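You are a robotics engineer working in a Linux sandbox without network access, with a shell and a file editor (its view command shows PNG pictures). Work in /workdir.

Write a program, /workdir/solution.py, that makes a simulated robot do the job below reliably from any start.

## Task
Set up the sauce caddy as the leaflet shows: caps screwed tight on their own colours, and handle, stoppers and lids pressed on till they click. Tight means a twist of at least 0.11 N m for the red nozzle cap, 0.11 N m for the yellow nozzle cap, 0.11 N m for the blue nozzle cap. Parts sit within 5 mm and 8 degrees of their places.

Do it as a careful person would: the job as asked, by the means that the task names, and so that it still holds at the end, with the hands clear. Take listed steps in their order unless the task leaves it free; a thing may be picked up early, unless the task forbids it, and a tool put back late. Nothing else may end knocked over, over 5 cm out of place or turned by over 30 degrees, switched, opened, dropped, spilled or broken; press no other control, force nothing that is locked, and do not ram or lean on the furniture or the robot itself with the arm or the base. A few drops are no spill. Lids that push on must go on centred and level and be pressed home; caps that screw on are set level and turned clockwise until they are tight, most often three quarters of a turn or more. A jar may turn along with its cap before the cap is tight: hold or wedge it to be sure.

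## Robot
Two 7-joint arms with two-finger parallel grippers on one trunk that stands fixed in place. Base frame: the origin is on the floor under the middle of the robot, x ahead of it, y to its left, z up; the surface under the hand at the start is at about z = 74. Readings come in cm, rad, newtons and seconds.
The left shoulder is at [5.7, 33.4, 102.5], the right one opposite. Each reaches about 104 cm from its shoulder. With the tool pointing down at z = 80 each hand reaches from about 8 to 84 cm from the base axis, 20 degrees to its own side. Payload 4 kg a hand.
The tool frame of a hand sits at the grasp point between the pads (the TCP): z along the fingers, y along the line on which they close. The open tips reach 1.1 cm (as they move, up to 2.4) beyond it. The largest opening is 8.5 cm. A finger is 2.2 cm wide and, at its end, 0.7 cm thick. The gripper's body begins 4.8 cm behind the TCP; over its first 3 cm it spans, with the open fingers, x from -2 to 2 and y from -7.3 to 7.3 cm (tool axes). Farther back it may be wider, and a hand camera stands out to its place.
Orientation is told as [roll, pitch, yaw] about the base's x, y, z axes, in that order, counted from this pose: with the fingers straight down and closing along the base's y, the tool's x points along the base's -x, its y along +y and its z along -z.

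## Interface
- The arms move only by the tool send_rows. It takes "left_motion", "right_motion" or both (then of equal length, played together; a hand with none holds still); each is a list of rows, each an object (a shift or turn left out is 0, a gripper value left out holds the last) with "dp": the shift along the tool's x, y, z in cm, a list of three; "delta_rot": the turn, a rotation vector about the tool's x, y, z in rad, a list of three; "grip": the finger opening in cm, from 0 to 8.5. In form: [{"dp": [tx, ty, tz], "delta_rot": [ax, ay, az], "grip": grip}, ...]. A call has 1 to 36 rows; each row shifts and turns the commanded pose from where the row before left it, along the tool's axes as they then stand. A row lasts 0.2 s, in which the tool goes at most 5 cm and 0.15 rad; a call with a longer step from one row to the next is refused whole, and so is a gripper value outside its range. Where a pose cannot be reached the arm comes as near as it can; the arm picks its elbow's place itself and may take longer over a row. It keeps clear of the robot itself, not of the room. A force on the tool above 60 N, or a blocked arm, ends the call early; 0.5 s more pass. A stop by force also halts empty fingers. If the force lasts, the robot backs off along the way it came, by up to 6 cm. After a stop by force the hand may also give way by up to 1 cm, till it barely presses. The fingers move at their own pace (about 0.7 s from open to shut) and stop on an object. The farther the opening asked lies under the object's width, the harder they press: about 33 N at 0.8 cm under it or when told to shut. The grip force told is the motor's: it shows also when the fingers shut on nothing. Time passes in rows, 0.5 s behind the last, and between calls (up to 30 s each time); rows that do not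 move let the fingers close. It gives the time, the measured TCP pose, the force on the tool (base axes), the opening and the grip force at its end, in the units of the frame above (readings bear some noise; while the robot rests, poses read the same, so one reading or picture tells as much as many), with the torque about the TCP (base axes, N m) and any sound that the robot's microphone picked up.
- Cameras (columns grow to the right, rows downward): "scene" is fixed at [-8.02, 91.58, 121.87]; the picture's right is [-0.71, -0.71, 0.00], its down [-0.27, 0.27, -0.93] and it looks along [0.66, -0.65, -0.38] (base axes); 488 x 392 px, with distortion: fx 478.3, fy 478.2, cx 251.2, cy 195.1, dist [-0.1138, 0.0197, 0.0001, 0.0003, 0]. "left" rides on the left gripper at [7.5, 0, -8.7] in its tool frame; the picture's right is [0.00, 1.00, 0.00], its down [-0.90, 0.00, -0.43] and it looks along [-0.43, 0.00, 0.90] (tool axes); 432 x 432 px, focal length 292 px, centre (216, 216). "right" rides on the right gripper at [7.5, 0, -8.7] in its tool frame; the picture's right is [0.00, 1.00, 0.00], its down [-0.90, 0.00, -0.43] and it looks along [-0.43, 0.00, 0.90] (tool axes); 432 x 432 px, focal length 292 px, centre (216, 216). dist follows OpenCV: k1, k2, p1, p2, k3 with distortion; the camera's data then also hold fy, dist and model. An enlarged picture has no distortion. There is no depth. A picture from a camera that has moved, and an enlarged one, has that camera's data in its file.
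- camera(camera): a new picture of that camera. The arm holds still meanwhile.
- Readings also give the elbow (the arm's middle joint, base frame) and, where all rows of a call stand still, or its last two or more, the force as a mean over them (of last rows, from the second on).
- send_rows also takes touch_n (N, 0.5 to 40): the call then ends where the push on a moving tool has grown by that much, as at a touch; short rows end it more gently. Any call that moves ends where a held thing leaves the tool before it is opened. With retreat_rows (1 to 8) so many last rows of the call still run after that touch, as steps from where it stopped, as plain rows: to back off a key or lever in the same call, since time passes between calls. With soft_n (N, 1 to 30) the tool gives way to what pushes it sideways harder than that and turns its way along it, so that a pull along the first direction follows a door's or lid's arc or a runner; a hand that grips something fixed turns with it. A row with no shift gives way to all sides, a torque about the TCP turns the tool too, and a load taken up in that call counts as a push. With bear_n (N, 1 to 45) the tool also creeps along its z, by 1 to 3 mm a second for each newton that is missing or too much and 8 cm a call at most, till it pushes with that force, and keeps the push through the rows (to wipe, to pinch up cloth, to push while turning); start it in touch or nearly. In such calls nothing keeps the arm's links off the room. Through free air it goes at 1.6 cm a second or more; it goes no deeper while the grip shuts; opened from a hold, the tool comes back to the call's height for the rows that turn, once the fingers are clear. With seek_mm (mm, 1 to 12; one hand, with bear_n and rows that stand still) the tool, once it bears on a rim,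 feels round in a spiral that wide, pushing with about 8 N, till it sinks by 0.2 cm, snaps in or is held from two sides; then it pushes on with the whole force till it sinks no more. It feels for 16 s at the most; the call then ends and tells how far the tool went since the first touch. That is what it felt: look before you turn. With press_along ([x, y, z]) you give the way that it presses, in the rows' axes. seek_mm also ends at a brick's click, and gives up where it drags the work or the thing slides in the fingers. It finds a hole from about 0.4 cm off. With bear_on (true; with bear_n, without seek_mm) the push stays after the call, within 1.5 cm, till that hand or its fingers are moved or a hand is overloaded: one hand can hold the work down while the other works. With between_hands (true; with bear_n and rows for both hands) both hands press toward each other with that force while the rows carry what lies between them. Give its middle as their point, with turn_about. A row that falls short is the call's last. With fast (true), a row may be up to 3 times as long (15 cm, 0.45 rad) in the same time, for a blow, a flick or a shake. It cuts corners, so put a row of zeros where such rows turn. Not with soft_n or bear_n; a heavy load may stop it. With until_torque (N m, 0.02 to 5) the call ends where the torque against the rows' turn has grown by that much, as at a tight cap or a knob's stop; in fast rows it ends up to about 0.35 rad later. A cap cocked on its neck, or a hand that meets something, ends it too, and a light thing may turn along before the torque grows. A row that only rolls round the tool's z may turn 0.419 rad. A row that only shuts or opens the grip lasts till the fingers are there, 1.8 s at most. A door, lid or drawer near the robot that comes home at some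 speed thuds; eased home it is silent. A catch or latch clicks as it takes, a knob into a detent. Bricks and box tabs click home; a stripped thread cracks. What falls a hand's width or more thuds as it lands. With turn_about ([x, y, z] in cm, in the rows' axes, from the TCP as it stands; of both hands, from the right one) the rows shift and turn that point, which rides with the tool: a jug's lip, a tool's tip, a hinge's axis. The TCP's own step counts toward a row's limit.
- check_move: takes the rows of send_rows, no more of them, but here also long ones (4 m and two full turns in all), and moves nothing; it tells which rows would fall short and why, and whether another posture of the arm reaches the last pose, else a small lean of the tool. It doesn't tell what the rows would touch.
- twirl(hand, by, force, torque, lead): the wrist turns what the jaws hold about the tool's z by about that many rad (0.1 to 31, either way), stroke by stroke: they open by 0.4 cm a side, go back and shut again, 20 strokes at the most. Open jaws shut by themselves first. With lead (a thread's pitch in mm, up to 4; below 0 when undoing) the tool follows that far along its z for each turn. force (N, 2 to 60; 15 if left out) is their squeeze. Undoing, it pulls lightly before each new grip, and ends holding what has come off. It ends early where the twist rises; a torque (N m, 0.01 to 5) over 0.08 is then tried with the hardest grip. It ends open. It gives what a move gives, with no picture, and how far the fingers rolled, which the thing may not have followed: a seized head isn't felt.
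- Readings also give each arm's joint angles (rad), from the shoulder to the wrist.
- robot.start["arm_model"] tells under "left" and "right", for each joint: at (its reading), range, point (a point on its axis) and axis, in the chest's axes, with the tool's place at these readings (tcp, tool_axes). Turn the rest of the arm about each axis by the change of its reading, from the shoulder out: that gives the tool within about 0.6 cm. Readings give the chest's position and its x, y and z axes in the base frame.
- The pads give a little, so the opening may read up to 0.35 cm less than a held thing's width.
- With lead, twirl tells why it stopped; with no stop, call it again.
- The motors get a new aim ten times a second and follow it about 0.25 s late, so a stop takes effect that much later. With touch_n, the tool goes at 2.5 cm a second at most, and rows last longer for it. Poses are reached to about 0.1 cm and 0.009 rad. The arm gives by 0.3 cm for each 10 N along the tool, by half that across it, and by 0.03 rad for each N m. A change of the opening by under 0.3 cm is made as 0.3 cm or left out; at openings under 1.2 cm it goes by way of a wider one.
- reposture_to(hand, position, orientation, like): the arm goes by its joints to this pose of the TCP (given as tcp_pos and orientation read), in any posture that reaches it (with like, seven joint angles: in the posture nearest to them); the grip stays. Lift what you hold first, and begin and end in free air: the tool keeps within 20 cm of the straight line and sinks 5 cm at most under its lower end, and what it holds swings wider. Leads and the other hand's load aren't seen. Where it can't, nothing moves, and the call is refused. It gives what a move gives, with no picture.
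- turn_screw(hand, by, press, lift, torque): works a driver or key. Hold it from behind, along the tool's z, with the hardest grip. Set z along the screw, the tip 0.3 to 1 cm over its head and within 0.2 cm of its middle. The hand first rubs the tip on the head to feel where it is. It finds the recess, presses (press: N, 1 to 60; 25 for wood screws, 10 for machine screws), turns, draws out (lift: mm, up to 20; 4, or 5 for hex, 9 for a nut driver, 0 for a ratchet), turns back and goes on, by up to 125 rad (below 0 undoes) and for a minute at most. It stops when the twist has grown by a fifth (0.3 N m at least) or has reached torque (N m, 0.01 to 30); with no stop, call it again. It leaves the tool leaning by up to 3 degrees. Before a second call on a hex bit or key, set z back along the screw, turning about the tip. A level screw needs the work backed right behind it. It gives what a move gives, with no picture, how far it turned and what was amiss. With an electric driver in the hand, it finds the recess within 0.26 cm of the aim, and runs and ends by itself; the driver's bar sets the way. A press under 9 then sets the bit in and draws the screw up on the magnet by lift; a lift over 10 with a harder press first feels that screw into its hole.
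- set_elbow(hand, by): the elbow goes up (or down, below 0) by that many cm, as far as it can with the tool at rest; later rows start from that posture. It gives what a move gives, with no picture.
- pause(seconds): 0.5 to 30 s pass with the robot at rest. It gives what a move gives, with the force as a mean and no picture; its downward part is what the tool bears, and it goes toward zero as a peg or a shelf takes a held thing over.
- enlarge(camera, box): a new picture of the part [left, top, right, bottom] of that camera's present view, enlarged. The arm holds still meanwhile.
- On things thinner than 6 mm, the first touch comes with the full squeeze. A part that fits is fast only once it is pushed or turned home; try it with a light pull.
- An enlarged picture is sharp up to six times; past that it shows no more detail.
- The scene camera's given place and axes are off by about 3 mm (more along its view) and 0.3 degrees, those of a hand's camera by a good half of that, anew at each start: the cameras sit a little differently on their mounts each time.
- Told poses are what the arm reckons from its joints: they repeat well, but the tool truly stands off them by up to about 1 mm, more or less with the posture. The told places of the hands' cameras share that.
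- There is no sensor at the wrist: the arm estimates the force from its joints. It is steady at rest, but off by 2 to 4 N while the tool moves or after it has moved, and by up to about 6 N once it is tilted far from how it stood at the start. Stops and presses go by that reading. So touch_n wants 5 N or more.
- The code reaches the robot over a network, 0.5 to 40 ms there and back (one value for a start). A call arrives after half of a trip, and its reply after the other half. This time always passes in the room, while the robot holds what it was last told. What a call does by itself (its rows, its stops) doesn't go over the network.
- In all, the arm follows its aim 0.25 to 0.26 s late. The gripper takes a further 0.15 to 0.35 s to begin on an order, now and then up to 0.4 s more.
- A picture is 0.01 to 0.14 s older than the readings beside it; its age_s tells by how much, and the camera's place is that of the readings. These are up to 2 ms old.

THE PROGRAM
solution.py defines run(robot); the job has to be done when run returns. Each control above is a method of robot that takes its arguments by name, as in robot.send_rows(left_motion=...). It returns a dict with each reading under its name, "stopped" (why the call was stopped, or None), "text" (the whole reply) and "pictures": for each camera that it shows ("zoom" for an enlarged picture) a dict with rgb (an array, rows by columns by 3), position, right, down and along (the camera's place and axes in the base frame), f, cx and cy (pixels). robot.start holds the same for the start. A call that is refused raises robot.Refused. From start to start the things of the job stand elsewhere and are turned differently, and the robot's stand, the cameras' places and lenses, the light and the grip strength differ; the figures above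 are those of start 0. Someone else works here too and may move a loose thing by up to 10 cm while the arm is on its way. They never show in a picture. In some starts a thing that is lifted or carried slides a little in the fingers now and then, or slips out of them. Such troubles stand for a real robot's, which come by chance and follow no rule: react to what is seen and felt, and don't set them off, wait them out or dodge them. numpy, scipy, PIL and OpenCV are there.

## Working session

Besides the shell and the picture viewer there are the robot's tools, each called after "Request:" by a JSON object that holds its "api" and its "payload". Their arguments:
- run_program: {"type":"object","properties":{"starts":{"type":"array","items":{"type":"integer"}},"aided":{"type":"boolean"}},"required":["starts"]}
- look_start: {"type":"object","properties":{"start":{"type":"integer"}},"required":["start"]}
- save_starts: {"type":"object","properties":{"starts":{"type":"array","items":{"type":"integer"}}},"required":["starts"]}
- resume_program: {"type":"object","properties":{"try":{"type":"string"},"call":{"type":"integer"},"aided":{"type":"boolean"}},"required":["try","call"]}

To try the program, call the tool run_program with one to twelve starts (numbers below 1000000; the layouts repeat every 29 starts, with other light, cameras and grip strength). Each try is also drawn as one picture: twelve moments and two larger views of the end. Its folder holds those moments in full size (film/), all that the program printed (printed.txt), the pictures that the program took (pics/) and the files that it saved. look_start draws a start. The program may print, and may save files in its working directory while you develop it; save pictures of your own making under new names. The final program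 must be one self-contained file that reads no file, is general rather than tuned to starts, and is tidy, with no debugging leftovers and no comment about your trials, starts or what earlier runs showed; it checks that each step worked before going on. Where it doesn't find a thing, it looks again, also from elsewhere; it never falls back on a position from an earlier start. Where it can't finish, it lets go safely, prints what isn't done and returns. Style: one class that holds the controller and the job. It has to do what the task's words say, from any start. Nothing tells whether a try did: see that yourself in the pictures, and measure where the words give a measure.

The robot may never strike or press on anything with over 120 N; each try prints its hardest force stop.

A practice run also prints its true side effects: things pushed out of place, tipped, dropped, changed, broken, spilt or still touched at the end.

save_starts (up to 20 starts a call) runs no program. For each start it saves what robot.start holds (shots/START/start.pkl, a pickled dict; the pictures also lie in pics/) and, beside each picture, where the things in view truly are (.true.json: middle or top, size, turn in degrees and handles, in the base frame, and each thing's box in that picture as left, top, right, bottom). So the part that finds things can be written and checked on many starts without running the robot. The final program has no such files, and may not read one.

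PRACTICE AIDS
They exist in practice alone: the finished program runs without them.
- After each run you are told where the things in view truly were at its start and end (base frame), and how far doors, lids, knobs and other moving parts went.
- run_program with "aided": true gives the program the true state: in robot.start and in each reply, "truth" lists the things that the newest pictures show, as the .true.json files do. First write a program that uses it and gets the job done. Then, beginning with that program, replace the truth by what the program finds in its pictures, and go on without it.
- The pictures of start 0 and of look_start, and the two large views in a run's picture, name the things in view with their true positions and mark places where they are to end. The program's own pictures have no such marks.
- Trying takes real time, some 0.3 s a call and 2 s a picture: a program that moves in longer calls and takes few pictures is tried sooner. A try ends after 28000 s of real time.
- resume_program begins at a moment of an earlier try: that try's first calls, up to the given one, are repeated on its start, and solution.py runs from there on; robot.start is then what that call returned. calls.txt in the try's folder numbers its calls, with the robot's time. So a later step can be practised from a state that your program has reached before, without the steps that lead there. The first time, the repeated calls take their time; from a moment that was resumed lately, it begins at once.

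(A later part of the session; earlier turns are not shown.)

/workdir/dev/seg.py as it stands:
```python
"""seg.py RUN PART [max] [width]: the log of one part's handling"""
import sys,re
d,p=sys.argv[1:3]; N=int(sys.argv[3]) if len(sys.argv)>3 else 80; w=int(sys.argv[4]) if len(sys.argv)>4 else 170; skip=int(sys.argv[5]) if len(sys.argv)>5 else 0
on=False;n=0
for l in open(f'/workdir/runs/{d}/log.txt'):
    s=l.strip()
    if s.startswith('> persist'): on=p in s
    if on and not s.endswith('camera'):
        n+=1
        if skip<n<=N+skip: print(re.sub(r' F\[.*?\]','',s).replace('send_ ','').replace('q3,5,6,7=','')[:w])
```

```bash
cd /workdir; cat > dev/slides.py <<'EOF'
import glob,re,sys,collections,numpy as np
cnt=collections.Counter()
for f in sorted(glob.glob('/workdir/runs/*/log.txt')):
    if f.split('/')[3][:3]<'018': continue
    L=open(f).read().split('\n'); last=None
    for i,l in enumerate(L):
        m=re.search(r'> pick (.*?) \{hand=(\w+) width=(\S+).*?tilt=(\S+).*?local=\[(.*?)\|',l)
        if m:
            last=m; prev=np.array(m.group(5).split(),float)
            if f.split('/')[3][:3] in('035','030','024') and abs(float(m.group(4)))<.6: cnt[m.group(1).split()[-1],m.group(3),round(np.hypot(prev[0],prev[2]))]+=1
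        if '= refit_load' in l and last:
            v=np.array(re.findall(r'\[(.*?)\|',l)[-1].split(),float); d=v-prev
            if np.linalg.norm(d)>.33 and abs(float(last.group(4)))<.6 and np.linalg.norm(d)<3 and last.group(1) in l: print(f.split('/')[3],last.group(1),'w',last.group(3),'tilt',last.group(4),d.round(2),re.search(r'err \S+ \S+|$',l).group(0))
            prev=v
print(sorted(cnt.items()))
EOF
python3 dev/slides.py | grep -v "lid\|stopper" | cut -c1-150 | head -60; python3 dev/slides.py | tail -1
```

```text
018_start3 chilli bottle w 4.96 tilt -0.55 [0.23 0.1  0.24] err -0.01,-0.17,-0.03 t2/0
018_start8 handle w 0.60 tilt 0 [-0.08 -0.09  0.56] err -0.05,-0.06,-0.30 t2/0
018_start9 handle w 0.60 tilt 0 [0.06 0.03 0.84] err -0.10,0.40,-0.36 t3/0
022_start32 handle w 0.60 tilt 0.00 [0.04 0.04 0.51] err 0.02,-0.16,-0.02 t1/2
022_start32 handle w 0.60 tilt 0.00 [ 0.53  0.   -0.27] err -0.20,0.18,-0.05 t68/66
022_start32 handle w 0.60 tilt 0.35 [-0.58  0.02 -0.17] err -0.07,0.04,-0.19 t3/4
022_start32 handle w 0.60 tilt 0.35 [ 0.59 -0.03  0.02] err -0.19,0.60,-0.08 t3/4
023_start61 handle w 0.60 tilt 0.00 [0.03 0.04 0.84] err -0.01,-0.01,-0.26 t1/0
023_start61 handle w 0.60 tilt 0.00 [-0.02 -0.04 -0.8 ] err 0.01,-0.02,0.62 t1/0
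023_start73 soy bottle w 2.92 tilt 0.35 [0.65 0.06 0.14] err 0.05,0.05,-0.05 t4/3
024_start105 right divider w 0.40 tilt 0.00 [ 0.11 -0.01  1.25] err 0.09,-0.10,0.17 t1/0
025_start118 handle w 0.60 tilt 0.00 [-0.03  0.    0.55] err -0.05,0.13,-0.19 t0/0
025_start121 handle w 0.60 tilt 0.00 [0.13 0.   1.17] err -0.10,0.05,-0.20 t0/0
025_start121 green jar w 4.36 tilt 0.17 [-1.41  0.03 -1.05] err -0.43,0.33,0.56 t20/0
025_start128 left divider w 0.40 tilt 0.00 [-0.04  0.33  0.03] err 0.02,-0.08,-0.02 t0/1
025_start128 handle w 0.60 tilt 0.00 [-0.15  0.01 -0.65] err -0.07,0.16,0.61 t0/0
025_start130 left divider w 0.40 tilt 0.17 [ 0.05 -0.37  0.  ] err 0.04,-0.01,-0.00 t1/2
025_start131 handle w 0.60 tilt 0.00 [-0.31  0.    0.51] err -0.01,-0.11,-0.29 t0/1
026_start146 handle w 0.60 tilt 0.00 [ 0.11 -0.01  1.17] err -0.01,0.01,-0.09 t1/0
026_start149 handle w 0.60 tilt 0.00 [-0.09  0.02  0.71] err -0.09,0.04,-0.22 t0/0
026_start154 red cap w 3.78 tilt 0.00 [ 0.09  0.03 -0.62] err 0.14,0.12,0.16 t1/1
026_start158 handle w 0.60 tilt 0.00 [-0.02  0.02  0.48] err 0.01,-0.01,-0.16 t0/0
027_start189 pink jar w 4.36 tilt 0.00 [-0.05 -0.01  0.74] err -0.16,0.04,-0.14 t1/0
030_start21 left divider w 0.40 tilt 0.17 [ 0.21 -0.49 -0.05] err 0.04,-0.07,0.11 t1/2
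035_start246 left divider w 0.40 tilt 0.17 [ 0.16 -0.32 -0.11] err 0.14,0.07,0.16 t1/2
035_start253 left divider w 0.40 tilt 0.17 [ 0.26 -0.69  0.03] err 0.12,-0.06,0.03 t4/5
035_start257 pink jar w 4.36 tilt 0.17 [-0.27  0.01  0.48] err -0.11,0.04,-0.03 t2/1
035_start258 right divider w 0.40 tilt 0.00 [0.13 0.01 0.92] err 0.02,-0.02,0.11 t1/1
035_start258 handle w 0.60 tilt 0.00 [-0.25  0.01  0.42] err -0.04,-0.22,-0.30 t0/1
035_start270 handle w 0.60 tilt 0.00 [-0.16 -0.02  0.58] err -0.01,0.12,-0.10 t0/0
[(('bottle', '2.92', 13), 90), (('bottle', '3.78', 13), 93), (('bottle', '3.78', 14), 93), (('bottle', '4.96', 9), 3), (('cap', '3.78', 3), 99), (('divider', '0.40', 5), 54), (('divider', '0.40', 6), 10), (('handle', '0.60', 13), 31), (('jar', '4.36', 8), 63), (('lid', '5.04', 2), 5), (('lid', '5.04', 3), 56), (('shaker', '4.56', 8), 27), (('shaker', '4.56', 9), 5), (('stopper', '1.65', 3), 90)]
```

```bash
cd /workdir; python3 dev/seg.py 035_start282 "right divider" 75 170 | grep -v "^#[0-9]* set_e"
```

```text
> persist right divider @207s
> bring right divider @207s
= next_move {hand=left width=0.40 opening=2.10 tilt=0.55 tool=[79.69 -8.97 80.75|t34 y-74] local=[2.05 -0.00 5.78|t32 y90] cost=4.00 goal=[66.15 2.71 75.23|t0 y104]} 0.2s
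> pick right divider {hand=left width=0.40 opening=2.10 tilt=0.55 tool=[79.69 -8.97 80.75|t34 y-74] local=[2.05 -0.00 5.78|t32 y90] cost=4.00 goal=[66.15 2.71 75.23|t0 y1
#70 r n34  t114 [30.17 -54.07 107.93|t0 y-92] w1.22 e144 [0.4, -0.0, 1.4, 2.3]
#71 repos r n0  t120 [29.99 -53.99 108.00|t0 y-92] w1.22 e144 [-1.4, 0.2, 1.4, 2.0]
#72 l n1  t122 [30.01 54.00 107.98|t0 y92] w2.08 e144 [-1.4, 0.2, 1.4, 2.0]
#74 l n8  t124 [39.07 42.91 105.65|t6 y128] w2.08 e143 [-1.2, 0.1, 1.3, 1.1]
#76 l n8  t126 [49.50 30.14 102.77|t14 y170] w2.08 e141 [-0.9, 0.1, 1.2, 0.0]
#78 l n8  t128 [60.05 17.27 99.94|t21 y-147] w2.08 e137 [-0.6, 0.0, 1.1, -0.8]
#80 l n8  t130 [70.54 4.36 97.09|t29 y-101] w2.08 e130 [-0.4, -0.1, 1.0, -1.6]
#82 l n8  t132 [78.08 -4.81 87.34|t34 y-74] w2.08 e118 [-0.3, -0.2, 1.0, -2.1]
= refit right divider True m0.97 [80.14 -10.29 74.80|t0 y14] err -0.06,0.01,-0.00 t0/0
= refit handle True m0.71 [76.66 -18.89 74.80|t0 y13] err 0.06,0.01,0.00 t0/0
#85 l n10 {'touch_n': 10} t137 [79.65 -9.00 80.74|t34 y-74] w2.08 e110 [-0.3, -0.2, 1.1, -2.1]
#86 l n1  t138 [79.64 -9.00 80.74|t34 y-74] w0.38 e110 [-0.3, -0.2, 1.1, -2.1]
#88 l n4 {'touch_n': 14} t140 [79.70 -9.02 83.28|t34 y-74] w0.38 e111 [-0.3, -0.2, 1.1, -2.1]
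= pick True 32.4s
> place left None @240s
#90 l n8  t142 [78.70 -8.36 98.44|t36 y-85] w0.38 e122 [-0.3, -0.1, 1.1, -1.9]
#92 l n8  t144 [76.51 -6.71 98.44|t33 y-129] w0.38 e126 [-0.3, 0.1, 1.0, -1.3]
#94 l n8  t146 [74.34 -5.06 98.36|t30 y-174] w0.38 e129 [-0.4, 0.3, 0.9, -0.8]
#96 l n8  t148 [72.20 -3.33 98.43|t29 y151] w0.38 e131 [-0.4, 0.5, 0.9, -0.3]
#98 l n8  t151 [70.02 -1.70 98.42|t29 y114] w0.38 e132 [-0.5, 0.7, 1.0, 0.3]
#100 l n8  t153 [67.81 -0.01 98.33|t30 y69] w0.38 e133 [-0.5, 0.9, 1.0, 0.8]
#102 l n8  t155 [65.67 1.54 98.35|t33 y29] w0.38 e133 [-0.6, 1.0, 1.1, 1.4]
#104 l n7  t157 [64.78 2.27 87.09|t34 y15] w0.38 e129 [-0.6, 1.2, 1.0, 1.4]
= refit_load right divider True m0.87 [66.10 2.73 81.13|t1 y105] err -0.30,-0.11,0.33 t1/2 [2.18 -0.04 5.72|t34 y-90]
= refit tray True m0.93 [65.40 5.58 74.83|t0 y14]
#107 l n4 {'touch_n': 8} t158 [64.75 2.36 85.90|t34 y14] w0.38 e129 [-0.6, 1.2, 0.9, 1.4]
= refit_load right divider True m0.89 [66.04 2.64 79.90|t0 y104] err -0.35,-0.15,0.30 t0/1 [2.21 -0.05 5.73|t34 y-90]
= refit tray True m0.87 [65.36 5.56 74.84|t0 y14]
#110 l n12 {'touch_n': 7} t161 [64.71 2.27 82.85|t34 y14] w0.38 e128 [-0.5, 1.3, 0.9, 1.3] stopped in row 9 (left hand): the force on the tool changed by as much as was a
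#112 l n5 {'touch_n': 8} t163 [64.78 2.45 85.89|t34 y14] w0.38 e129 [-0.5, 1.2, 0.9, 1.4]
= refit_load right divider True m0.73 [66.14 2.79 79.95|t0 y104] err -0.86,-0.32,-0.35 t0/24 [2.14 -0.05 5.71|t34 y-90]
= refit tray True m0.93 [65.45 5.54 74.85|t0 y14]
#114 l n2  t164 [64.81 2.24 85.92|t34 y14] w0.38 e129 [-0.5, 1.2, 0.9, 1.4]
#115 l n2  t165 [64.86 2.32 85.90|t34 y15] w0.38 e129 [-0.5, 1.2, 0.9, 1.4]
#117 l n13 {'touch_n': 7} t167 [64.78 2.27 82.85|t34 y14] w0.38 e128 [-0.5, 1.3, 0.9, 1.3] stopped in row 9 (left hand): the force on the tool changed by as much as was a
#118 l n5 {'bear_n': 10, 'seek_mm': 4} t184 [64.74 2.24 82.66|t34 y15] w0.38 e128 [-0.5, 1.3, 0.9, 1.3] the left tool went since the first touch: [-0.05, -0.03, -0.18]
#119 l n5 {'bear_n': 2} t186 [64.94 2.49 82.75|t34 y14] w0.38 e128 [-0.5, 1.3, 0.9, 1.3]
#121 l n5 {'touch_n': 8} t188 [64.95 2.55 85.86|t34 y14] w0.38 e130 [-0.5, 1.2, 0.9, 1.4]
= refit_load right divider True m0.71 [66.35 2.85 79.93|t1 y104] err -0.77,-0.24,-0.57 t1/24 [2.14 -0.07 5.71|t34 y-90]
= refit tray True m0.94 [65.52 5.63 74.86|t0 y12]
#123 l n2  t189 [64.78 2.44 85.87|t34 y13] w0.38 e130 [-0.5, 1.2, 0.9, 1.4]
#125 l n12 {'touch_n': 7} t191 [64.70 2.33 82.65|t34 y12] w0.38 e128 [-0.5, 1.3, 0.9, 1.4] stopped in row 9 (left hand): the force on the tool changed by as much as was a
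#126 l n5 {'bear_n': 10, 'seek_mm': 4} t208 [64.73 2.48 82.57|t34 y14] w0.38 e128 [-0.4, 1.3, 0.9, 1.3] the left tool went since the first touch: [0.05, 0.16, -0.09]
#127 l n5 {'bear_n': 2} t210 [64.38 2.26 82.57|t34 y14] w0.38 e128 [-0.4, 1.2, 0.9, 1.3]
#129 l n5 {'touch_n': 8} t212 [64.39 2.31 85.88|t34 y14] w0.38 e130 [-0.5, 1.2, 0.9, 1.4]
= refit_load right divider True m0.73 [65.74 2.62 79.94|t0 y103] err -0.76,-0.18,-0.56 t0/22 [2.14 -0.08 5.71|t34 y-90]
= refit tray True m0.95 [65.60 5.49 74.86|t0 y11]
#131 l n2  t213 [64.77 2.17 85.85|t34 y12] w0.38 e130 [-0.5, 1.2, 0.9, 1.4]
#132 l n2  t214 [64.90 2.32 85.94|t34 y12] w0.38 e130 [-0.5, 1.2, 0.9, 1.4]
#133 l n2  t215 [64.76 2.26 85.90|t34 y12] w0.38 e130 [-0.5, 1.2, 0.9, 1.4]
#135 l n13 {'touch_n': 7} t218 [64.80 2.15 82.68|t34 y12] w0.38 e129 [-0.4, 1.3, 0.8, 1.3] stopped in row 10 (left hand): the force on the tool changed by as much as was 
#136 l n5 {'bear_n': 10, 'seek_mm': 4} t235 [65.01 2.33 82.55|t34 y14] w0.38 e128 [-0.4, 1.2, 0.8, 1.3] the left tool went since the first touch: [0.18, 0.21, -0.09]
#137 l n5 {'bear_n': 2} t236 [65.02 2.63 82.57|t34 y14] w0.38 e128 [-0.4, 1.2, 0.8, 1.3]
! place RuntimeError('the right divider does not go into its place')
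! bring RuntimeError('the right divider does not go into its place')
> recover 0 @479s
#139 l n3  t238 [65.03 2.67 87.49|t34 y14] w0.38 e131 [-0.5, 1.2, 0.9, 1.5]
= refit_load right divider True m0.70 [66.43 2.96 81.56|t1 y103] err -0.69,-0.13,-0.54 t1/22 [2.15 -0.13 5.71|t34 y-89]
> put_down left 0 @481s
> place left [66.01 -12.93 74.80|t0 y14] @481s
#142 l n8  t240 [65.11 1.43 98.58|t32 y33] w0.38 e135 [-0.5, 0.9, 1.0, 1.4]
#144 l n8  t242 [65.19 -0.61 98.57|t28 y74] w0.38 e135 [-0.5, 0.7, 1.0, 0.8]
#146 l n8  t244 [65.32 -2.70 98.47|t26 y118] w0.38 e135 [-0.4, 0.5, 0.9, 0.2]
#148 l n8  t247 [65.39 -4.77 98.51|t26 y155] w0.38 e134 [-0.3, 0.3, 0.9, -0.3]
#150 l n8  t249 [65.49 -6.89 98.60|t27 y-168] w0.38 e134 [-0.2, 0.1, 0.9, -0.8]
#152 l n8  t251 [65.64 -8.97 98.61|t29 y-123] w0.38 e133 [-0.1, -0.2, 0.9, -1.4]
#154 l n8  t253 [65.68 -11.00 98.56|t33 y-84] w0.38 e131 [-0.1, -0.4, 1.0, -2.0]
#156 l n7  t255 [65.58 -11.71 84.67|t34 y-75] w0.38 e126 [-0.1, -0.5, 0.7, -1.9]
= refit_load right divider True m0.73 [65.95 -13.02 78.68|t0 y14] err -0.25,0.78,-0.62 t0/22 [2.21 -0.07 5.73|t34 y-89]
#159 l n4 {'touch_n': 8} t257 [65.76 -11.60 83.25|t34 y-75] w0.38 e125 [-0.1, -0.5, 0.7, -1.9]
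#160 l n2  t258 [65.65 -11.69 83.30|t33 y-76] w0.38 e125 [-0.1, -0.5, 0.7, -1.9]
```

```bash
cd /workdir; for r in 282 270; do grep -m1 -B9 "fingers missed" runs/035_start$r/log.txt | sed 's/^ *//; s/q3,5,6,7=.*\]//' | cut -c1-170; echo; done
```

```text
#325 send_ l n1  t487 [68.87 1.93 96.30|t9 y137] w5.5 F[0.5, 0.1, 0.4] e127  
#327 send_ l n25  t492 [54.50 19.27 85.37|t0 y-111] w5.5 F[-0.4, 0.4, 1.9] e136  
#328 camera
= refit yellow cap True m0.81 [54.51 19.33 74.80|t0 y-121] err 0.01,0.03,-0.00 t0/0 
#330 send_ l n10 {'touch_n': 10} t496 [54.48 19.32 77.32|t0 y-111] w5.5 F[0.8, 0.6, 2.0] e132  
#331 send_ l n2  t497 [54.58 19.38 77.46|t0 y-111] w5.5 F[0.8, -0.4, 1.3] e132  
#332 send_ l n2  t498 [54.50 19.29 77.46|t0 y-111] w5.5 F[0.5, -0.3, 1.6] e132  
#333 send_ l n1  t500 [54.52 19.28 77.43|t0 y-111] w0.0 F[0.0, 0.0, 1.6] e132  
#334 send_ l n1  t501 [54.52 19.28 77.43|t0 y-111] w5.5 F[0.1, 0.0, 1.7] e132  
! pick RuntimeError('the fingers missed the yellow cap')

> pick blue cap {hand=right width=3.78 opening=5.48 tilt=0.00 tool=[42.92 6.31 77.40|t0 y-69] local=[-0.00 0.00 2.60|t0 y0] cost=0.63 goal=[63.12 -14.58 86.35|t0 y123]} @
#447 send_ r n1  t697 [62.41 -2.59 96.39|t0 y-116] w5.52 F[0.4, 0.2, -2.3] e129  
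#449 send_ r n17  t701 [42.87 6.27 85.35|t0 y-69] w5.52 F[0.3, 0.9, -1.1] e133  
#450 camera
= refit blue cap True m0.84 [42.87 6.39 74.80|t0 y-69] err -0.03,0.09,-0.00 t0/0 
#452 send_ r n9 {'touch_n': 10} t705 [42.96 6.41 77.33|t0 y-69] w5.52 F[-0.3, 1.6, 0.2] e129  
#453 send_ r n2  t706 [42.91 6.38 77.45|t0 y-69] w5.52 F[-0.1, 0.4, -1.1] e129  
#454 send_ r n1  t707 [42.90 6.38 77.45|t0 y-69] w0.0 F[0.0, 0.2, -1.1] e129  
#455 send_ r n1  t709 [42.90 6.38 77.45|t0 y-69] w5.52 F[-0.3, 0.3, -1.3] e129  
! pick RuntimeError('the fingers missed the blue cap')
```

Request:
{"api": "run_program", "payload": {"starts": [261,263,264,265,266,267,269,242,243,244,245,247], "aided": true}}

```text
start 261: the program ran to its end; ended at 1336 s after 881 calls; force stops 0; side effects: none; picture: runs/036_start261/film.png
truly, at the start (base frame, cm): short orange divider middle [73.5, -6.3, 76.8], turned -78.0 degrees; short orange divider middle [76.5, -21.0, 76.8], turned -78.0 degrees; chilli sauce bottle middle [56.2, 42.6, 80.7], turned 176.0 degrees; peanut sauce bottle middle [58.0, 61.0, 76.5], turned 12.0 degrees; sweet soy sauce bottle middle [52.5, 23.3, 80.7], turned -32.0 degrees; green topping jar middle [52.4, -8.6, 78.2], turned -112.0 degrees; pink topping jar middle [64.5, -17.3, 78.2], turned -157.0 degrees; steel pepper shaker middle [66.9, -27.0, 79.2], turned 90.0 degrees; black carrying handle middle [69.6, -14.7, 81.0], turned -78.0 degrees; red nozzle cap middle [40.1, 10.8, 76.6], turned -121.0 degrees; red tip stopper middle [50.1, 4.9, 75.8], turned -8.0 degrees; yellow nozzle cap middle [43.7, 18.1, 76.9], turned 10.0 degrees; yellow tip stopper middle [50.0, 49.7, 75.8], turned 8.0 degrees; blue nozzle cap middle [43.5, 33.6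, 76.9], turned 74.0 degrees; blue tip stopper middle [65.0, 41.9, 75.8], turned -81.0 degrees; green jar lid middle [54.9, -34.4, 75.4], turned -40.0 degrees
truly, at the end (base frame, cm): short orange divider middle [59.1, 13.2, 77.2], turned 11.0 degrees; short orange divider middle [60.3, 7.3, 77.2], turned 11.0 degrees; chilli sauce bottle middle [61.4, 16.6, 81.1], turned -143.0 degrees; peanut sauce bottle middle [62.7, 10.8, 81.1], turned 81.0 degrees; sweet soy sauce bottle middle [63.8, 5.0, 81.1], turned -123.0 degrees; green topping jar middle [55.7, 15.9, 78.6], turned -111.0 degrees; pink topping jar middle [57.8, 3.5, 78.6], turned -92.0 degrees; steel pepper shaker middle [56.7, 9.6, 79.6], turned 74.0 degrees; black carrying handle middle [59.6, 10.2, 81.4], turned -79.0 degrees; red nozzle cap middle [61.4, 16.6, 88.0], turned 160.0 degrees; red tip stopper middle [61.4, 16.6, 89.7], turned -151.0 degrees; yellow nozzle cap middle [62.7, 10.8, 88.0], turned 142.0 degrees; yellow tip stopper middle [62.7, 10.8, 89.7], turned 59.0 degrees; blue nozzle cap middle [63.8, 5.0, 88.0], turned 173.0 degrees; blue tip stopper middle [63.8, 5.0, 89.7], turned 128.0 degrees; green jar lid middle [55.7, 15.9, 81.7], turned 11.0 degrees
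The caddy is set up.
real 2450 s, robot 1336 s, calls 881

start 263: the program ran to its end; ended at 747 s after 452 calls; force stops 0; side effects: caddy yellow bottle on the floor; picture: runs/036_start263/film.png
truly, at the start (base frame, cm): short orange divider middle [74.4, -23.5, 76.8], turned -77.0 degrees; short orange divider middle [77.7, -38.1, 76.8], turned -77.0 degrees; chilli sauce bottle middle [37.9, 15.6, 80.7], turned 9.0 degrees; peanut sauce bottle middle [50.9, 27.5, 80.7], turned -138.0 degrees; sweet soy sauce bottle middle [60.3, 11.4, 80.7], turned -96.0 degrees; green topping jar middle [53.0, -32.7, 78.2], turned 84.0 degrees; pink topping jar middle [64.4, -39.2, 78.2], turned 117.0 degrees; steel pepper shaker middle [67.1, -45.8, 79.2], turned -172.0 degrees; black carrying handle middle [70.7, -32.0, 81.0], turned -77.0 degrees; red nozzle cap middle [61.4, 39.9, 76.1], turned 74.0 degrees; red tip stopper middle [51.1, -24.3, 75.8], turned 58.0 degrees; yellow nozzle cap middle [43.4, 0.4, 76.9], turned 113.0 degrees; yellow tip stopper middle [43.4, 27.5, 75.8], turned 85.0 degrees; blue nozzle cap middle [33.9, 22.7, 76.6], turned 63.0 degrees; blue tip stopper middle [35.9, 31.9, 75.0], turned -84.0 degrees; green jar lid middle [55.0, -41.7, 75.6], turned -114.0 degrees
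truly, at the end (base frame, cm): short orange divider middle [60.6, -10.3, 77.2], turned 13.0 degrees; short orange divider middle [59.3, -4.4, 77.2], turned 13.0 degrees; chilli sauce bottle middle [37.9, 15.6, 80.7], turned 9.0 degrees; sweet soy sauce bottle middle [60.3, 11.4, 80.7], turned -96.0 degrees; green topping jar middle [53.0, -32.7, 78.2], turned 84.0 degrees; pink topping jar middle [64.4, -39.2, 78.2], turned 117.0 degrees; steel pepper shaker middle [67.1, -45.8, 79.2], turned -172.0 degrees; black carrying handle middle [59.9, -7.3, 81.4], turned -77.0 degrees; red nozzle cap middle [61.4, 39.9, 76.1], turned 74.0 degrees; red tip stopper middle [51.1, -24.3, 75.8], turned 58.0 degrees; yellow nozzle cap middle [43.4, 0.4, 76.9], turned 113.0 degrees; yellow tip stopper middle [43.4, 27.5, 75.8], turned 85.0 degrees; blue nozzle cap middle [33.9, 22.7, 76.6], turned 63.0 degrees; blue tip stopper middle [35.8, 31.9, 75.0], turned -84.0 degrees; green jar lid middle [55.0, -41.7, 75.6], turned -114.0 degrees; pink jar lid middle [46.9, -9.7, 75.6], turned 138.0 degrees
Setback: the peanut bottle slipped out of the hand.
Setback: the peanut bottle is nowhere to be seen.
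Setback: the peanut bottle is nowhere to be seen.
Setback: the peanut bottle is nowhere to be seen.
real 892 s, robot 747 s, calls 452

start 264: the program ran to its end; ended at 1399 s after 924 calls; force stops 0; side effects: none; picture: runs/036_start264/film.png
truly, at the start (base frame, cm): short orange divider middle [73.1, -6.1, 76.8], turned -75.0 degrees; short orange divider middle [76.9, -20.6, 76.8], turned -75.0 degrees; chilli sauce bottle middle [41.3, 58.3, 76.4], turned -165.0 degrees; peanut sauce bottle middle [73.8, 41.5, 76.4], turned 100.0 degrees; sweet soy sauce bottle middle [60.7, 25.2, 80.7], turned 34.0 degrees; green topping jar middle [47.0, 4.3, 78.2], turned -119.0 degrees; pink topping jar middle [65.3, -18.5, 78.2], turned 21.0 degrees; steel pepper shaker middle [66.9, -27.2, 79.2], turned 95.0 degrees; black carrying handle middle [69.6, -14.7, 81.0], turned -75.0 degrees; red nozzle cap middle [35.3, 23.6, 76.7], turned -116.0 degrees; red tip stopper middle [66.4, 15.4, 75.8], turned -173.0 degrees; yellow nozzle cap middle [45.5, 12.7, 76.9], turned 153.0 degrees; yellow tip stopper middle [40.2, 42.9, 75.8], turned 73.0 degrees; blue nozzle cap middle [44.9, 32.3, 76.9], turned -117.0 degrees; blue tip stopper middle [52.9, 38.1, 75.8], turned -166.0 degrees; green jar lid middle [57.5, -18.1, 75.6], turned 108.0 degrees
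truly, at the end (base frame, cm): short orange divider middle [59.1, 6.7, 77.2], turned 14.0 degrees; short orange divider middle [57.6, 12.5, 77.2], turned 15.0 degrees; chilli sauce bottle middle [59.7, 16.1, 81.1], turned 51.0 degrees; peanut sauce bottle middle [61.3, 10.4, 81.1], turned -120.0 degrees; sweet soy sauce bottle middle [62.9, 4.5, 81.1], turned 179.0 degrees; green topping jar middle [53.9, 14.9, 78.6], turned -69.0 degrees; pink topping jar middle [57.0, 2.8, 78.6], turned 82.0 degrees; steel pepper shaker middle [55.3, 9.0, 79.6], turned 98.0 degrees; black carrying handle middle [58.3, 9.6, 81.4], turned -75.0 degrees; red nozzle cap middle [59.7, 16.1, 88.0], turned 126.0 degrees; red tip stopper middle [59.7, 16.1, 89.7], turned 147.0 degrees; yellow nozzle cap middle [61.3, 10.4, 88.0], turned -83.0 degrees; yellow tip stopper middle [61.3, 10.4, 89.7], turned 13.0 degrees; blue nozzle cap middle [62.9, 4.5, 88.0], turned -131.0 degrees; blue tip stopper middle [62.9, 4.5, 89.7], turned 107.0 degrees; green jar lid middle [53.9, 14.9, 81.7], turned 116.0 degrees
The caddy is set up.
real 2600 s, robot 1399 s, calls 924

start 265: the program ran to its end; ended at 1310 s after 851 calls; force stops 0; side effects: none; picture: runs/036_start265/film.png
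truly, at the start (base frame, cm): short orange divider middle [70.1, -14.3, 76.8], turned -77.0 degrees; short orange divider middle [73.4, -29.0, 76.8], turned -77.0 degrees; chilli sauce bottle middle [58.8, 42.1, 80.7], turned 68.0 degrees; peanut sauce bottle middle [33.8, 21.0, 80.7], turned -25.0 degrees; sweet soy sauce bottle middle [44.5, -3.0, 80.7], turned -116.0 degrees; green topping jar middle [58.6, -15.7, 78.2], turned -41.0 degrees; pink topping jar middle [48.4, -39.7, 78.2], turned 101.0 degrees; steel pepper shaker middle [47.5, -25.1, 79.2], turned -171.0 degrees; black carrying handle middle [66.4, -22.8, 81.0], turned -77.0 degrees; red nozzle cap middle [31.9, 35.2, 76.9], turned 123.0 degrees; red tip stopper middle [47.9, -10.0, 75.8], turned 85.0 degrees; yellow nozzle cap middle [66.8, 5.1, 76.9], turned 169.0 degrees; yellow tip stopper middle [53.8, 36.3, 75.8], turned -97.0 degrees; blue nozzle cap middle [46.9, 33.9, 76.9], turned -159.0 degrees; blue tip stopper middle [56.8, 30.5, 75.8], turned 1.0 degrees; green jar lid middle [68.5, -38.7, 75.5], turned 174.0 degrees
truly, at the end (base frame, cm): short orange divider middle [56.6, -1.1, 77.2], turned 12.0 degrees; short orange divider middle [55.3, 4.8, 77.2], turned 13.0 degrees; chilli sauce bottle middle [57.6, 8.3, 81.1], turned 63.0 degrees; peanut sauce bottle middle [58.9, 2.5, 81.1], turned -39.0 degrees; sweet soy sauce bottle middle [60.0, -3.5, 81.1], turned 86.0 degrees; green topping jar middle [51.6, 7.4, 78.6], turned 64.0 degrees; pink topping jar middle [54.5, -4.8, 78.6], turned -136.0 degrees; steel pepper shaker middle [53.0, 1.3, 79.6], turned -82.0 degrees; black carrying handle middle [55.9, 1.9, 81.4], turned -78.0 degrees; red nozzle cap middle [57.6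, 8.3, 88.0], turned -132.0 degrees; red tip stopper middle [57.6, 8.3, 89.7], turned -44.0 degrees; yellow nozzle cap middle [58.9, 2.5, 88.0], turned -54.0 degrees; yellow tip stopper middle [58.9, 2.5, 89.7], turned 65.0 degrees; blue nozzle cap middle [60.0, -3.5, 88.0], turned -16.0 degrees; blue tip stopper middle [60.0, -3.5, 89.7], turned 43.0 degrees; green jar lid middle [51.6, 7.4, 81.7], turned -137.0 degrees
The caddy is set up.
real 2534 s, robot 1310 s, calls 851

start 266: the program ran to its end; ended at 1409 s after 933 calls; force stops 0; side effects: none; picture: runs/036_start266/film.png
truly, at the start (base frame, cm): short orange divider middle [68.3, -17.7, 76.8], turned -91.0 degrees; short orange divider middle [68.1, -32.7, 76.8], turned -91.0 degrees; chilli sauce bottle middle [69.2, 27.6, 80.7], turned -165.0 degrees; peanut sauce bottle middle [81.6, 37.2, 76.3], turned 86.0 degrees; sweet soy sauce bottle middle [63.6, 19.3, 80.7], turned -14.0 degrees; green topping jar middle [69.6, 4.1, 78.2], turned -81.0 degrees; pink topping jar middle [52.5, -40.1, 78.2], turned 0.0 degrees; steel pepper shaker middle [41.5, -32.3, 79.2], turned 158.0 degrees; black carrying handle middle [62.7, -25.1, 81.0], turned -91.0 degrees; red nozzle cap middle [46.5, 42.5, 76.9], turned -69.0 degrees; red tip stopper middle [44.9, 14.0, 75.8], turned -177.0 degrees; yellow nozzle cap middle [46.3, 2.3, 76.9], turned -79.0 degrees; yellow tip stopper middle [40.1, 39.6, 75.0], turned -94.0 degrees; blue nozzle cap middle [41.2, 19.5, 76.9], turned -75.0 degrees; blue tip stopper middle [62.2, 41.9, 75.8], turned 123.0 degrees; green jar lid middle [57.3, -30.2, 75.6], turned -54.0 degrees
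truly, at the end (base frame, cm): short orange divider middle [58.3, 4.6, 77.2], turned 179.0 degrees; short orange divider middle [58.2, -1.4, 77.2], turned -1.0 degrees; chilli sauce bottle middle [61.3, 7.4, 81.1], turned 154.0 degrees; peanut sauce bottle middle [61.4, 1.5, 81.1], turned 66.0 degrees; sweet soy sauce bottle middle [60.9, -4.8, 81.1], turned 144.0 degrees; green topping jar middle [55.2, 7.7, 78.6], turned -104.0 degrees; pink topping jar middle [55.2, -4.5, 78.6], turned -64.0 degrees; steel pepper shaker middle [55.1, 1.6, 79.6], turned -135.0 degrees; black carrying handle middle [58.2, 1.5, 81.4], turned 89.0 degrees; red nozzle cap middle [61.3, 7.4, 88.0], turned 133.0 degrees; red tip stopper middle [61.3, 7.4, 89.7], turned -101.0 degrees; yellow nozzle cap middle [61.4, 1.5, 88.0], turned -97.0 degrees; yellow tip stopper middle [61.4, 1.5, 89.7], turned -10.0 degrees; blue nozzle cap middle [60.9, -4.8, 88.0], turned -94.0 degrees; blue tip stopper middle [60.9, -4.8, 89.7], turned -162.0 degrees; green jar lid middle [55.2, 7.7, 81.7], turned 57.0 degrees
The caddy is set up.
real 2597 s, robot 1409 s, calls 933

start 267: the program ran to its end; ended at 1417 s after 949 calls; force stops 0; side effects: none; picture: runs/036_start267/film.png
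truly, at the start (base frame, cm): short orange divider middle [55.6, -24.7, 76.8], turned -92.0 degrees; short orange divider middle [55.0, -39.7, 76.8], turned -92.0 degrees; chilli sauce bottle middle [70.0, 23.2, 76.3], turned 83.0 degrees; peanut sauce bottle middle [44.1, 28.9, 80.7], turned 157.0 degrees; sweet soy sauce bottle middle [54.3, 12.9, 80.7], turned 133.0 degrees; green topping jar middle [56.8, -10.0, 78.2], turned 41.0 degrees; pink topping jar middle [34.7, -44.4, 78.2], turned 177.0 degrees; steel pepper shaker middle [41.8, -38.2, 79.2], turned 68.0 degrees; black carrying handle middle [49.8, -32.0, 81.0], turned -92.0 degrees; red nozzle cap middle [27.9, 9.3, 76.6], turned 126.0 degrees; red tip stopper middle [56.4, 1.4, 75.8], turned -51.0 degrees; yellow nozzle cap middle [40.4, 10.7, 76.9], turned -18.0 degrees; yellow tip stopper middle [31.8, 35.4, 75.8], turned -94.0 degrees; blue nozzle cap middle [27.0, 1.1, 76.5], turned -86.0 degrees; blue tip stopper middle [52.6, 35.8, 75.8], turned -37.0 degrees; green jar lid middle [32.4, -35.6, 75.6], turned -172.0 degrees
truly, at the end (base frame, cm): short orange divider middle [46.0, -8.3, 77.2], turned 177.0 degrees; short orange divider middle [46.3, -2.4, 77.2], turned -2.0 degrees; chilli sauce bottle middle [49.4, 0.5, 81.1], turned -104.0 degrees; peanut sauce bottle middle [49.2, -5.5, 81.1], turned -136.0 degrees; sweet soy sauce bottle middle [49.0, -11.6, 81.1], turned -10.0 degrees; green topping jar middle [43.2, 0.9, 78.6], turned 139.0 degrees; pink topping jar middle [43.0, -11.2, 78.6], turned 100.0 degrees; steel pepper shaker middle [43.1, -5.2, 79.6], turned 152.0 degrees; black carrying handle middle [46.1, -5.4, 81.4], turned 88.0 degrees; red nozzle cap middle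 [49.4, 0.5, 88.0], turned -137.0 degrees; red tip stopper middle [49.4, 0.5, 89.7], turned -111.0 degrees; yellow nozzle cap middle [49.2, -5.5, 88.0], turned -127.0 degrees; yellow tip stopper middle [49.2, -5.5, 89.7], turned -38.0 degrees; blue nozzle cap middle [49.0, -11.6, 88.0], turned 3.0 degrees; blue tip stopper middle [49.0, -11.6, 89.7], turned -36.0 degrees; green jar lid middle [43.2, 0.9, 81.7], turned -31.0 degrees
The caddy is set up.
real 2612 s, robot 1417 s, calls 949

start 269: the program ran to its end; ended at 1311 s after 877 calls; force stops 0; side effects: none; picture: runs/036_start269/film.png
truly, at the start (base frame, cm): short orange divider middle [60.5, -22.5, 76.8], turned -97.0 degrees; short orange divider middle [58.6, -37.4, 76.8], turned -97.0 degrees; chilli sauce bottle middle [67.3, 25.2, 80.7], turned -128.0 degrees; peanut sauce bottle middle [61.8, 37.1, 80.7], turned 18.0 degrees; sweet soy sauce bottle middle [62.8, -4.7, 80.7], turned -20.0 degrees; green topping jar middle [40.0, 9.3, 78.2], turned 105.0 degrees; pink topping jar middle [52.7, -42.6, 78.2], turned 174.0 degrees; steel pepper shaker middle [37.7, -33.9, 79.2], turned -21.0 degrees; black carrying handle middle [54.1, -29.2, 81.0], turned -97.0 degrees; red nozzle cap middle [52.3, 37.5, 76.9], turned -11.0 degrees; red tip stopper middle [54.5, 12.3, 75.8], turned 110.0 degrees; yellow nozzle cap middle [39.8, -5.9, 76.9], turned -5.0 degrees; yellow tip stopper middle [38.5, 23.2, 75.8], turned 155.0 degrees; blue nozzle cap middle [43.2, 42.4, 76.6], turned 44.0 degrees; blue tip stopper middle [72.5, 30.9, 74.8], turned 76.0 degrees; green jar lid middle [34.8, -24.4, 75.6], turned -77.0 degrees
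truly, at the end (base frame, cm): short orange divider middle [52.3, -5.3, 77.2], turned 173.0 degrees; short orange divider middle [53.0, 0.6, 77.2], turned -7.0 degrees; chilli sauce bottle middle [56.3, 3.2, 81.1], turned 154.0 degrees; peanut sauce bottle middle [55.7, -2.8, 81.1], turned 94.0 degrees; sweet soy sauce bottle middle [55.0, -8.7, 81.1], turned 140.0 degrees; green topping jar middle [50.3, 4.2, 78.6], turned -122.0 degrees; pink topping jar middle [49.0, -7.9, 78.6], turned -70.0 degrees; steel pepper shaker middle [49.6, -2.0, 79.6], turned -133.0 degrees; black carrying handle middle [52.6, -2.3, 81.4], turned -97.0 degrees; red nozzle cap middle [56.3, 3.2, 88.0], turned -31.0 degrees; red tip stopper middle [56.3, 3.2, 89.7], turned 41.0 degrees; yellow nozzle cap middle [55.7, -2.8, 88.0], turned 93.0 degrees; yellow tip stopper middle [55.7, -2.8, 89.7], turned 63.0 degrees; blue nozzle cap middle [55.0, -8.7, 88.0], turned -38.0 degrees; blue tip stopper middle [55.0, -8.7, 89.7], turned 109.0 degrees; green jar lid middle [50.3, 4.2, 81.7], turned -10.0 degrees
The caddy is set up.
real 2418 s, robot 1311 s, calls 877

start 242: the program ran to its end; ended at 1466 s after 948 calls; force stops 0; side effects: none; picture: runs/036_start242/film.png
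truly, at the start (base frame, cm): short orange divider middle [65.3, -31.7, 76.8], turned -101.0 degrees; short orange divider middle [62.4, -46.5, 76.8], turned -101.0 degrees; chilli sauce bottle middle [70.3, 12.6, 80.7], turned -101.0 degrees; peanut sauce bottle middle [72.3, 37.9, 76.5], turned -16.0 degrees; sweet soy sauce bottle middle [72.9, 4.4, 80.7], turned 55.0 degrees; green topping jar middle [41.6, -22.5, 78.2], turned -57.0 degrees; pink topping jar middle [52.8, -36.6, 78.2], turned 116.0 degrees; steel pepper shaker middle [47.7, -59.1, 76.2], turned 166.0 degrees; black carrying handle middle [58.4, -38.0, 81.0], turned -101.0 degrees; red nozzle cap middle [66.9, 23.0, 76.9], turned 173.0 degrees; red tip stopper middle [46.6, 3.6, 75.8], turned -82.0 degrees; yellow nozzle cap middle [59.3, 9.6, 76.9], turned 73.0 degrees; yellow tip stopper middle [58.8, 27.4, 75.8], turned -161.0 degrees; blue nozzle cap middle [49.5, 30.1, 76.9], turned 14.0 degrees; blue tip stopper middle [77.2, 16.3, 75.8], turned 34.0 degrees; green jar lid middle [40.4, -33.0, 75.6], turned 36.0 degrees
truly, at the end (base frame, cm): short orange divider middle [58.2, -13.9, 77.2], turned 169.0 degrees; short orange divider middle [59.4, -8.0, 77.2], turned -11.0 degrees; chilli sauce bottle middle [62.9, -5.5, 81.1], turned -63.0 degrees; peanut sauce bottle middle [61.8, -11.6, 81.1], turned -157.0 degrees; sweet soy sauce bottle middle [60.6, -17.4, 81.1], turned 177.0 degrees; green topping jar middle [57.0, -4.3, 78.6], turned -37.0 degrees; pink topping jar middle [55.0, -16.5, 78.6], turned 39.0 degrees; steel pepper shaker middle [55.9, -10.4, 79.6], turned 24.0 degrees; black carrying handle middle [58.8, -11.0, 81.4], turned 79.0 degrees; red nozzle cap middle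 [62.9, -5.5, 88.0], turned -6.0 degrees; red tip stopper middle [62.9, -5.5, 89.7], turned -123.0 degrees; yellow nozzle cap middle [61.8, -11.6, 88.0], turned 103.0 degrees; yellow tip stopper middle [61.8, -11.6, 89.7], turned -69.0 degrees; blue nozzle cap middle [60.6, -17.4, 88.0], turned -2.0 degrees; blue tip stopper middle [60.6, -17.4, 89.7], turned -107.0 degrees; green jar lid middle [57.0, -4.3, 81.7], turned 121.0 degrees
The caddy is set up.
real 2549 s, robot 1466 s, calls 948

start 243: the program ran to its end; ended at 1411 s after 904 calls; force stops 0; side effects: none; picture: runs/036_start243/film.png
truly, at the start (base frame, cm): short orange divider middle [75.7, -20.7, 76.8], turned -76.0 degrees; short orange divider middle [79.4, -35.2, 76.8], turned -76.0 degrees; chilli sauce bottle middle [38.7, 14.7, 80.7], turned -85.0 degrees; peanut sauce bottle middle [74.0, 33.6, 76.4], turned 98.0 degrees; sweet soy sauce bottle middle [71.0, 1.1, 80.7], turned -157.0 degrees; green topping jar middle [64.4, -18.6, 78.2], turned 55.0 degrees; pink topping jar middle [62.1, -41.5, 78.2], turned -166.0 degrees; steel pepper shaker middle [53.9, -41.6, 79.2], turned 12.0 degrees; black carrying handle middle [72.2, -29.3, 81.0], turned -76.0 degrees; red nozzle cap middle [45.8, 25.7, 76.9], turned -179.0 degrees; red tip stopper middle [49.6, 4.2, 75.8], turned -112.0 degrees; yellow nozzle cap middle [58.0, 9.1, 76.9], turned 30.0 degrees; yellow tip stopper middle [51.2, 35.0, 75.8], turned -6.0 degrees; blue nozzle cap middle [60.8, 40.3, 76.5], turned -78.0 degrees; blue tip stopper middle [46.3, 20.9, 75.8], turned -132.0 degrees; green jar lid middle [43.9, -13.6, 75.4], turned 145.0 degrees
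truly, at the end (base frame, cm): short orange divider middle [61.9, -7.6, 77.2], turned 14.0 degrees; short orange divider middle [60.3, -1.8, 77.2], turned 14.0 degrees; chilli sauce bottle middle [62.7, 1.8, 81.1], turned 173.0 degrees; peanut sauce bottle middle [64.1, -4.0, 81.1], turned -6.0 degrees; sweet soy sauce bottle middle [65.4, -9.8, 81.1], turned 3.0 degrees; green topping jar middle [56.8, 0.6, 78.6], turned 103.0 degrees; pink topping jar middle [59.8, -11.4, 78.6], turned -17.0 degrees; steel pepper shaker middle [58.2, -5.4, 79.6], turned 131.0 degrees; black carrying handle middle [61.1, -4.7, 81.4], turned -76.0 degrees; red nozzle cap middle [62.7, 1.8, 88.0], turned 7.0 degrees; red tip stopper middle [62.7, 1.8, 89.7], turned 137.0 degrees; yellow nozzle cap middle [64.1, -4.0, 88.0], turned 54.0 degrees; yellow tip stopper middle [64.1, -4.0, 89.7], turned 11.0 degrees; blue nozzle cap middle [65.4, -9.8, 88.0], turned 164.0 degrees; blue tip stopper middle [65.4, -9.8, 89.7], turned 14.0 degrees; green jar lid middle [56.8, 0.6, 81.7], turned -75.0 degrees
The caddy is set up.
real 2509 s, robot 1411 s, calls 904

start 244: the program ran to its end; ended at 1398 s after 902 calls; force stops 0; side effects: none; picture: runs/036_start244/film.png
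truly, at the start (base frame, cm): short orange divider middle [78.7, -17.0, 76.8], turned -78.0 degrees; short orange divider middle [81.9, -31.6, 76.8], turned -78.0 degrees; chilli sauce bottle middle [62.3, 28.6, 80.7], turned -157.0 degrees; peanut sauce bottle middle [45.3, 19.4, 80.7], turned -114.0 degrees; sweet soy sauce bottle middle [59.2, 14.6, 80.7], turned 29.0 degrees; green topping jar middle [63.6, -18.2, 78.2], turned -43.0 degrees; pink topping jar middle [58.9, -41.7, 78.2], turned -20.0 degrees; steel pepper shaker middle [50.1, -14.9, 79.2], turned -10.0 degrees; black carrying handle middle [74.9, -25.5, 81.0], turned -78.0 degrees; red nozzle cap middle [45.5, 10.2, 76.9], turned 176.0 degrees; red tip stopper middle [53.2, 12.9, 75.8], turned -111.0 degrees; yellow nozzle cap middle [54.2, -5.7, 76.9], turned -140.0 degrees; yellow tip stopper middle [40.9, 35.4, 75.8], turned 0.0 degrees; blue nozzle cap middle [71.0, 37.8, 76.6], turned -24.0 degrees; blue tip stopper middle [41.2, 41.7, 75.0], turned 47.0 degrees; green jar lid middle [51.5, -31.5, 75.3], turned -125.0 degrees
truly, at the end (base frame, cm): short orange divider middle [65.2, -3.6, 77.2], turned 12.0 degrees; short orange divider middle [63.9, 2.2, 77.2], turned 13.0 degrees; chilli sauce bottle middle [66.2, 5.8, 81.1], turned 105.0 degrees; peanut sauce bottle middle [67.5, -0.1, 81.1], turned 29.0 degrees; sweet soy sauce bottle middle [68.9, -6.0, 81.1], turned -94.0 degrees; green topping jar middle [60.3, 4.8, 78.6], turned -159.0 degrees; pink topping jar middle [63.1, -7.3, 78.6], turned 57.0 degrees; steel pepper shaker middle [61.5, -1.3, 79.6], turned -121.0 degrees; black carrying handle middle [64.5, -0.7, 81.4], turned -77.0 degrees; red nozzle cap middle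 [66.2, 5.8, 88.0], turned -57.0 degrees; red tip stopper middle [66.2, 5.8, 89.7], turned -116.0 degrees; yellow nozzle cap middle [67.5, -0.1, 88.0], turned 86.0 degrees; yellow tip stopper middle [67.5, -0.1, 89.7], turned -173.0 degrees; blue nozzle cap middle [68.9, -6.0, 88.0], turned 117.0 degrees; blue tip stopper middle [68.9, -6.0, 89.7], turned -59.0 degrees; green jar lid middle [60.3, 4.8, 81.7], turned 10.0 degrees
The caddy is set up.
real 2514 s, robot 1398 s, calls 902

start 245: the program ran to its end; ended at 1343 s after 867 calls; force stops 0; side effects: none; picture: runs/036_start245/film.png
truly, at the start (base frame, cm): short orange divider middle [60.7, -28.6, 76.8], turned -89.0 degrees; short orange divider middle [61.1, -43.6, 76.8], turned -89.0 degrees; chilli sauce bottle middle [55.6, 35.2, 79.9], turned -171.0 degrees; peanut sauce bottle middle [46.9, 21.9, 80.7], turned 78.0 degrees; sweet soy sauce bottle middle [56.9, 12.4, 80.7], turned 98.0 degrees; green topping jar middle [39.6, -10.1, 78.2], turned -7.0 degrees; pink topping jar middle [39.2, -37.0, 78.2], turned -79.0 degrees; steel pepper shaker middle [35.5, -46.1, 79.2], turned -19.0 degrees; black carrying handle middle [55.4, -36.2, 81.0], turned -89.0 degrees; red nozzle cap middle [35.8, 33.5, 76.5], turned -155.0 degrees; red tip stopper middle [54.8, 5.8, 75.8], turned 76.0 degrees; yellow nozzle cap middle [37.7, -2.1, 76.9], turned -121.0 degrees; yellow tip stopper middle [43.8, 15.9, 75.8], turned -6.0 degrees; blue nozzle cap middle [30.7, 2.3, 76.6], turned -169.0 degrees; blue tip stopper middle [39.4, 21.1, 75.8], turned 33.0 degrees; green jar lid middle [31.9, -14.2, 75.5], turned 60.0 degrees
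truly, at the end (base frame, cm): chilli sauce bottle middle [52.9, -3.6, 81.1], turned -155.0 degrees; peanut sauce bottle middle [53.2, -9.7, 81.1], turned -57.0 degrees; sweet soy sauce bottle middle [53.2, -15.7, 81.1], turned -39.0 degrees; green topping jar middle [47.0, -3.8, 78.6], turned 91.0 degrees; pink topping jar middle [47.2, -15.7, 78.6], turned -155.0 degrees; steel pepper shaker middle [47.0, -9.8, 79.6], turned 56.0 degrees; black carrying handle middle [50.1, -9.7, 81.4], turned 91.0 degrees; red nozzle cap middle [52.9, -3.6, 88.0], turned 130.0 degrees; red tip stopper middle [52.9, -3.6, 89.7], turned 52.0 degrees; yellow nozzle cap middle [53.2, -9.7, 88.0], turned 173.0 degrees; yellow tip stopper middle [53.2, -9.7, 89.7], turned -8.0 degrees; blue nozzle cap middle [53.2, -15.7, 88.0], turned -45.0 degrees; blue tip stopper middle [53.2, -15.7, 89.7], turned -121.0 degrees; green jar lid middle [47.0, -3.8, 81.7], turned -172.0 degrees; pink jar lid middle [47.2, -15.7, 81.7], turned -50.0 degrees; chicken dumpling pack middle [37.8, -76.6, 76.0], turned -86.0 degrees
The caddy is set up.
real 2365 s, robot 1343 s, calls 867

start 247: the program ran to its end; ended at 1440 s after 951 calls; force stops 1, the hardest at 60 N; side effects: none; picture: runs/036_start247/film.png
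truly, at the start (base frame, cm): short orange divider middle [66.3, -37.2, 76.8], turned -97.0 degrees; short orange divider middle [64.6, -52.1, 76.8], turned -97.0 degrees; chilli sauce bottle middle [45.7, 21.1, 80.7], turned -56.0 degrees; peanut sauce bottle middle [84.5, 7.3, 76.3], turned -101.0 degrees; sweet soy sauce bottle middle [67.9, -26.7, 80.7], turned -83.0 degrees; green topping jar middle [56.4, -31.6, 78.2], turned 175.0 degrees; pink topping jar middle [41.1, -27.5, 78.2], turned -46.0 degrees; steel pepper shaker middle [56.5, -57.1, 79.2], turned -37.0 degrees; black carrying handle middle [60.0, -44.0, 81.0], turned -97.0 degrees; red nozzle cap middle [62.2, 23.1, 76.9], turned -140.0 degrees; red tip stopper middle [47.5, -4.6, 75.8], turned -26.0 degrees; yellow nozzle cap middle [53.8, -2.1, 76.9], turned 119.0 degrees; yellow tip stopper middle [51.9, 15.4, 75.8], turned 84.0 degrees; blue nozzle cap middle [40.9, -5.5, 76.6], turned 6.0 degrees; blue tip stopper middle [62.6, 14.3, 75.8], turned 77.0 degrees; green jar lid middle [37.3, -35.1, 75.4], turned -107.0 degrees
truly, at the end (base frame, cm): short orange divider middle [58.1, -20.0, 77.2], turned -7.0 degrees; chilli sauce bottle middle [62.3, -11.4, 81.1], turned -34.0 degrees; peanut sauce bottle middle [61.5, -17.4, 81.1], turned -17.0 degrees; sweet soy sauce bottle middle [60.8, -23.4, 81.1], turned -162.0 degrees; green topping jar middle [56.2, -10.6, 78.6], turned -145.0 degrees; pink topping jar middle [54.7, -22.5, 78.6], turned -140.0 degrees; steel pepper shaker middle [55.3, -16.8, 79.6], turned -60.0 degrees; black carrying handle middle [58.4, -17.0, 81.4], turned 83.0 degrees; red nozzle cap middle [62.3, -11.4, 88.0], turned 155.0 degrees; red tip stopper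 middle [62.3, -11.4, 89.7], turned -54.0 degrees; yellow nozzle cap middle [61.5, -17.4, 88.0], turned -116.0 degrees; yellow tip stopper middle [61.5, -17.4, 89.7], turned -31.0 degrees; blue nozzle cap middle [60.8, -23.4, 88.0], turned 117.0 degrees; blue tip stopper middle [60.8, -23.4, 89.7], turned 171.0 degrees; green jar lid middle [56.2, -10.6, 81.7], turned 19.0 degrees; pink jar lid middle [54.7, -22.5, 81.7], turned -100.0 degrees
The caddy is set up.
real 2631 s, robot 1440 s, calls 951
```

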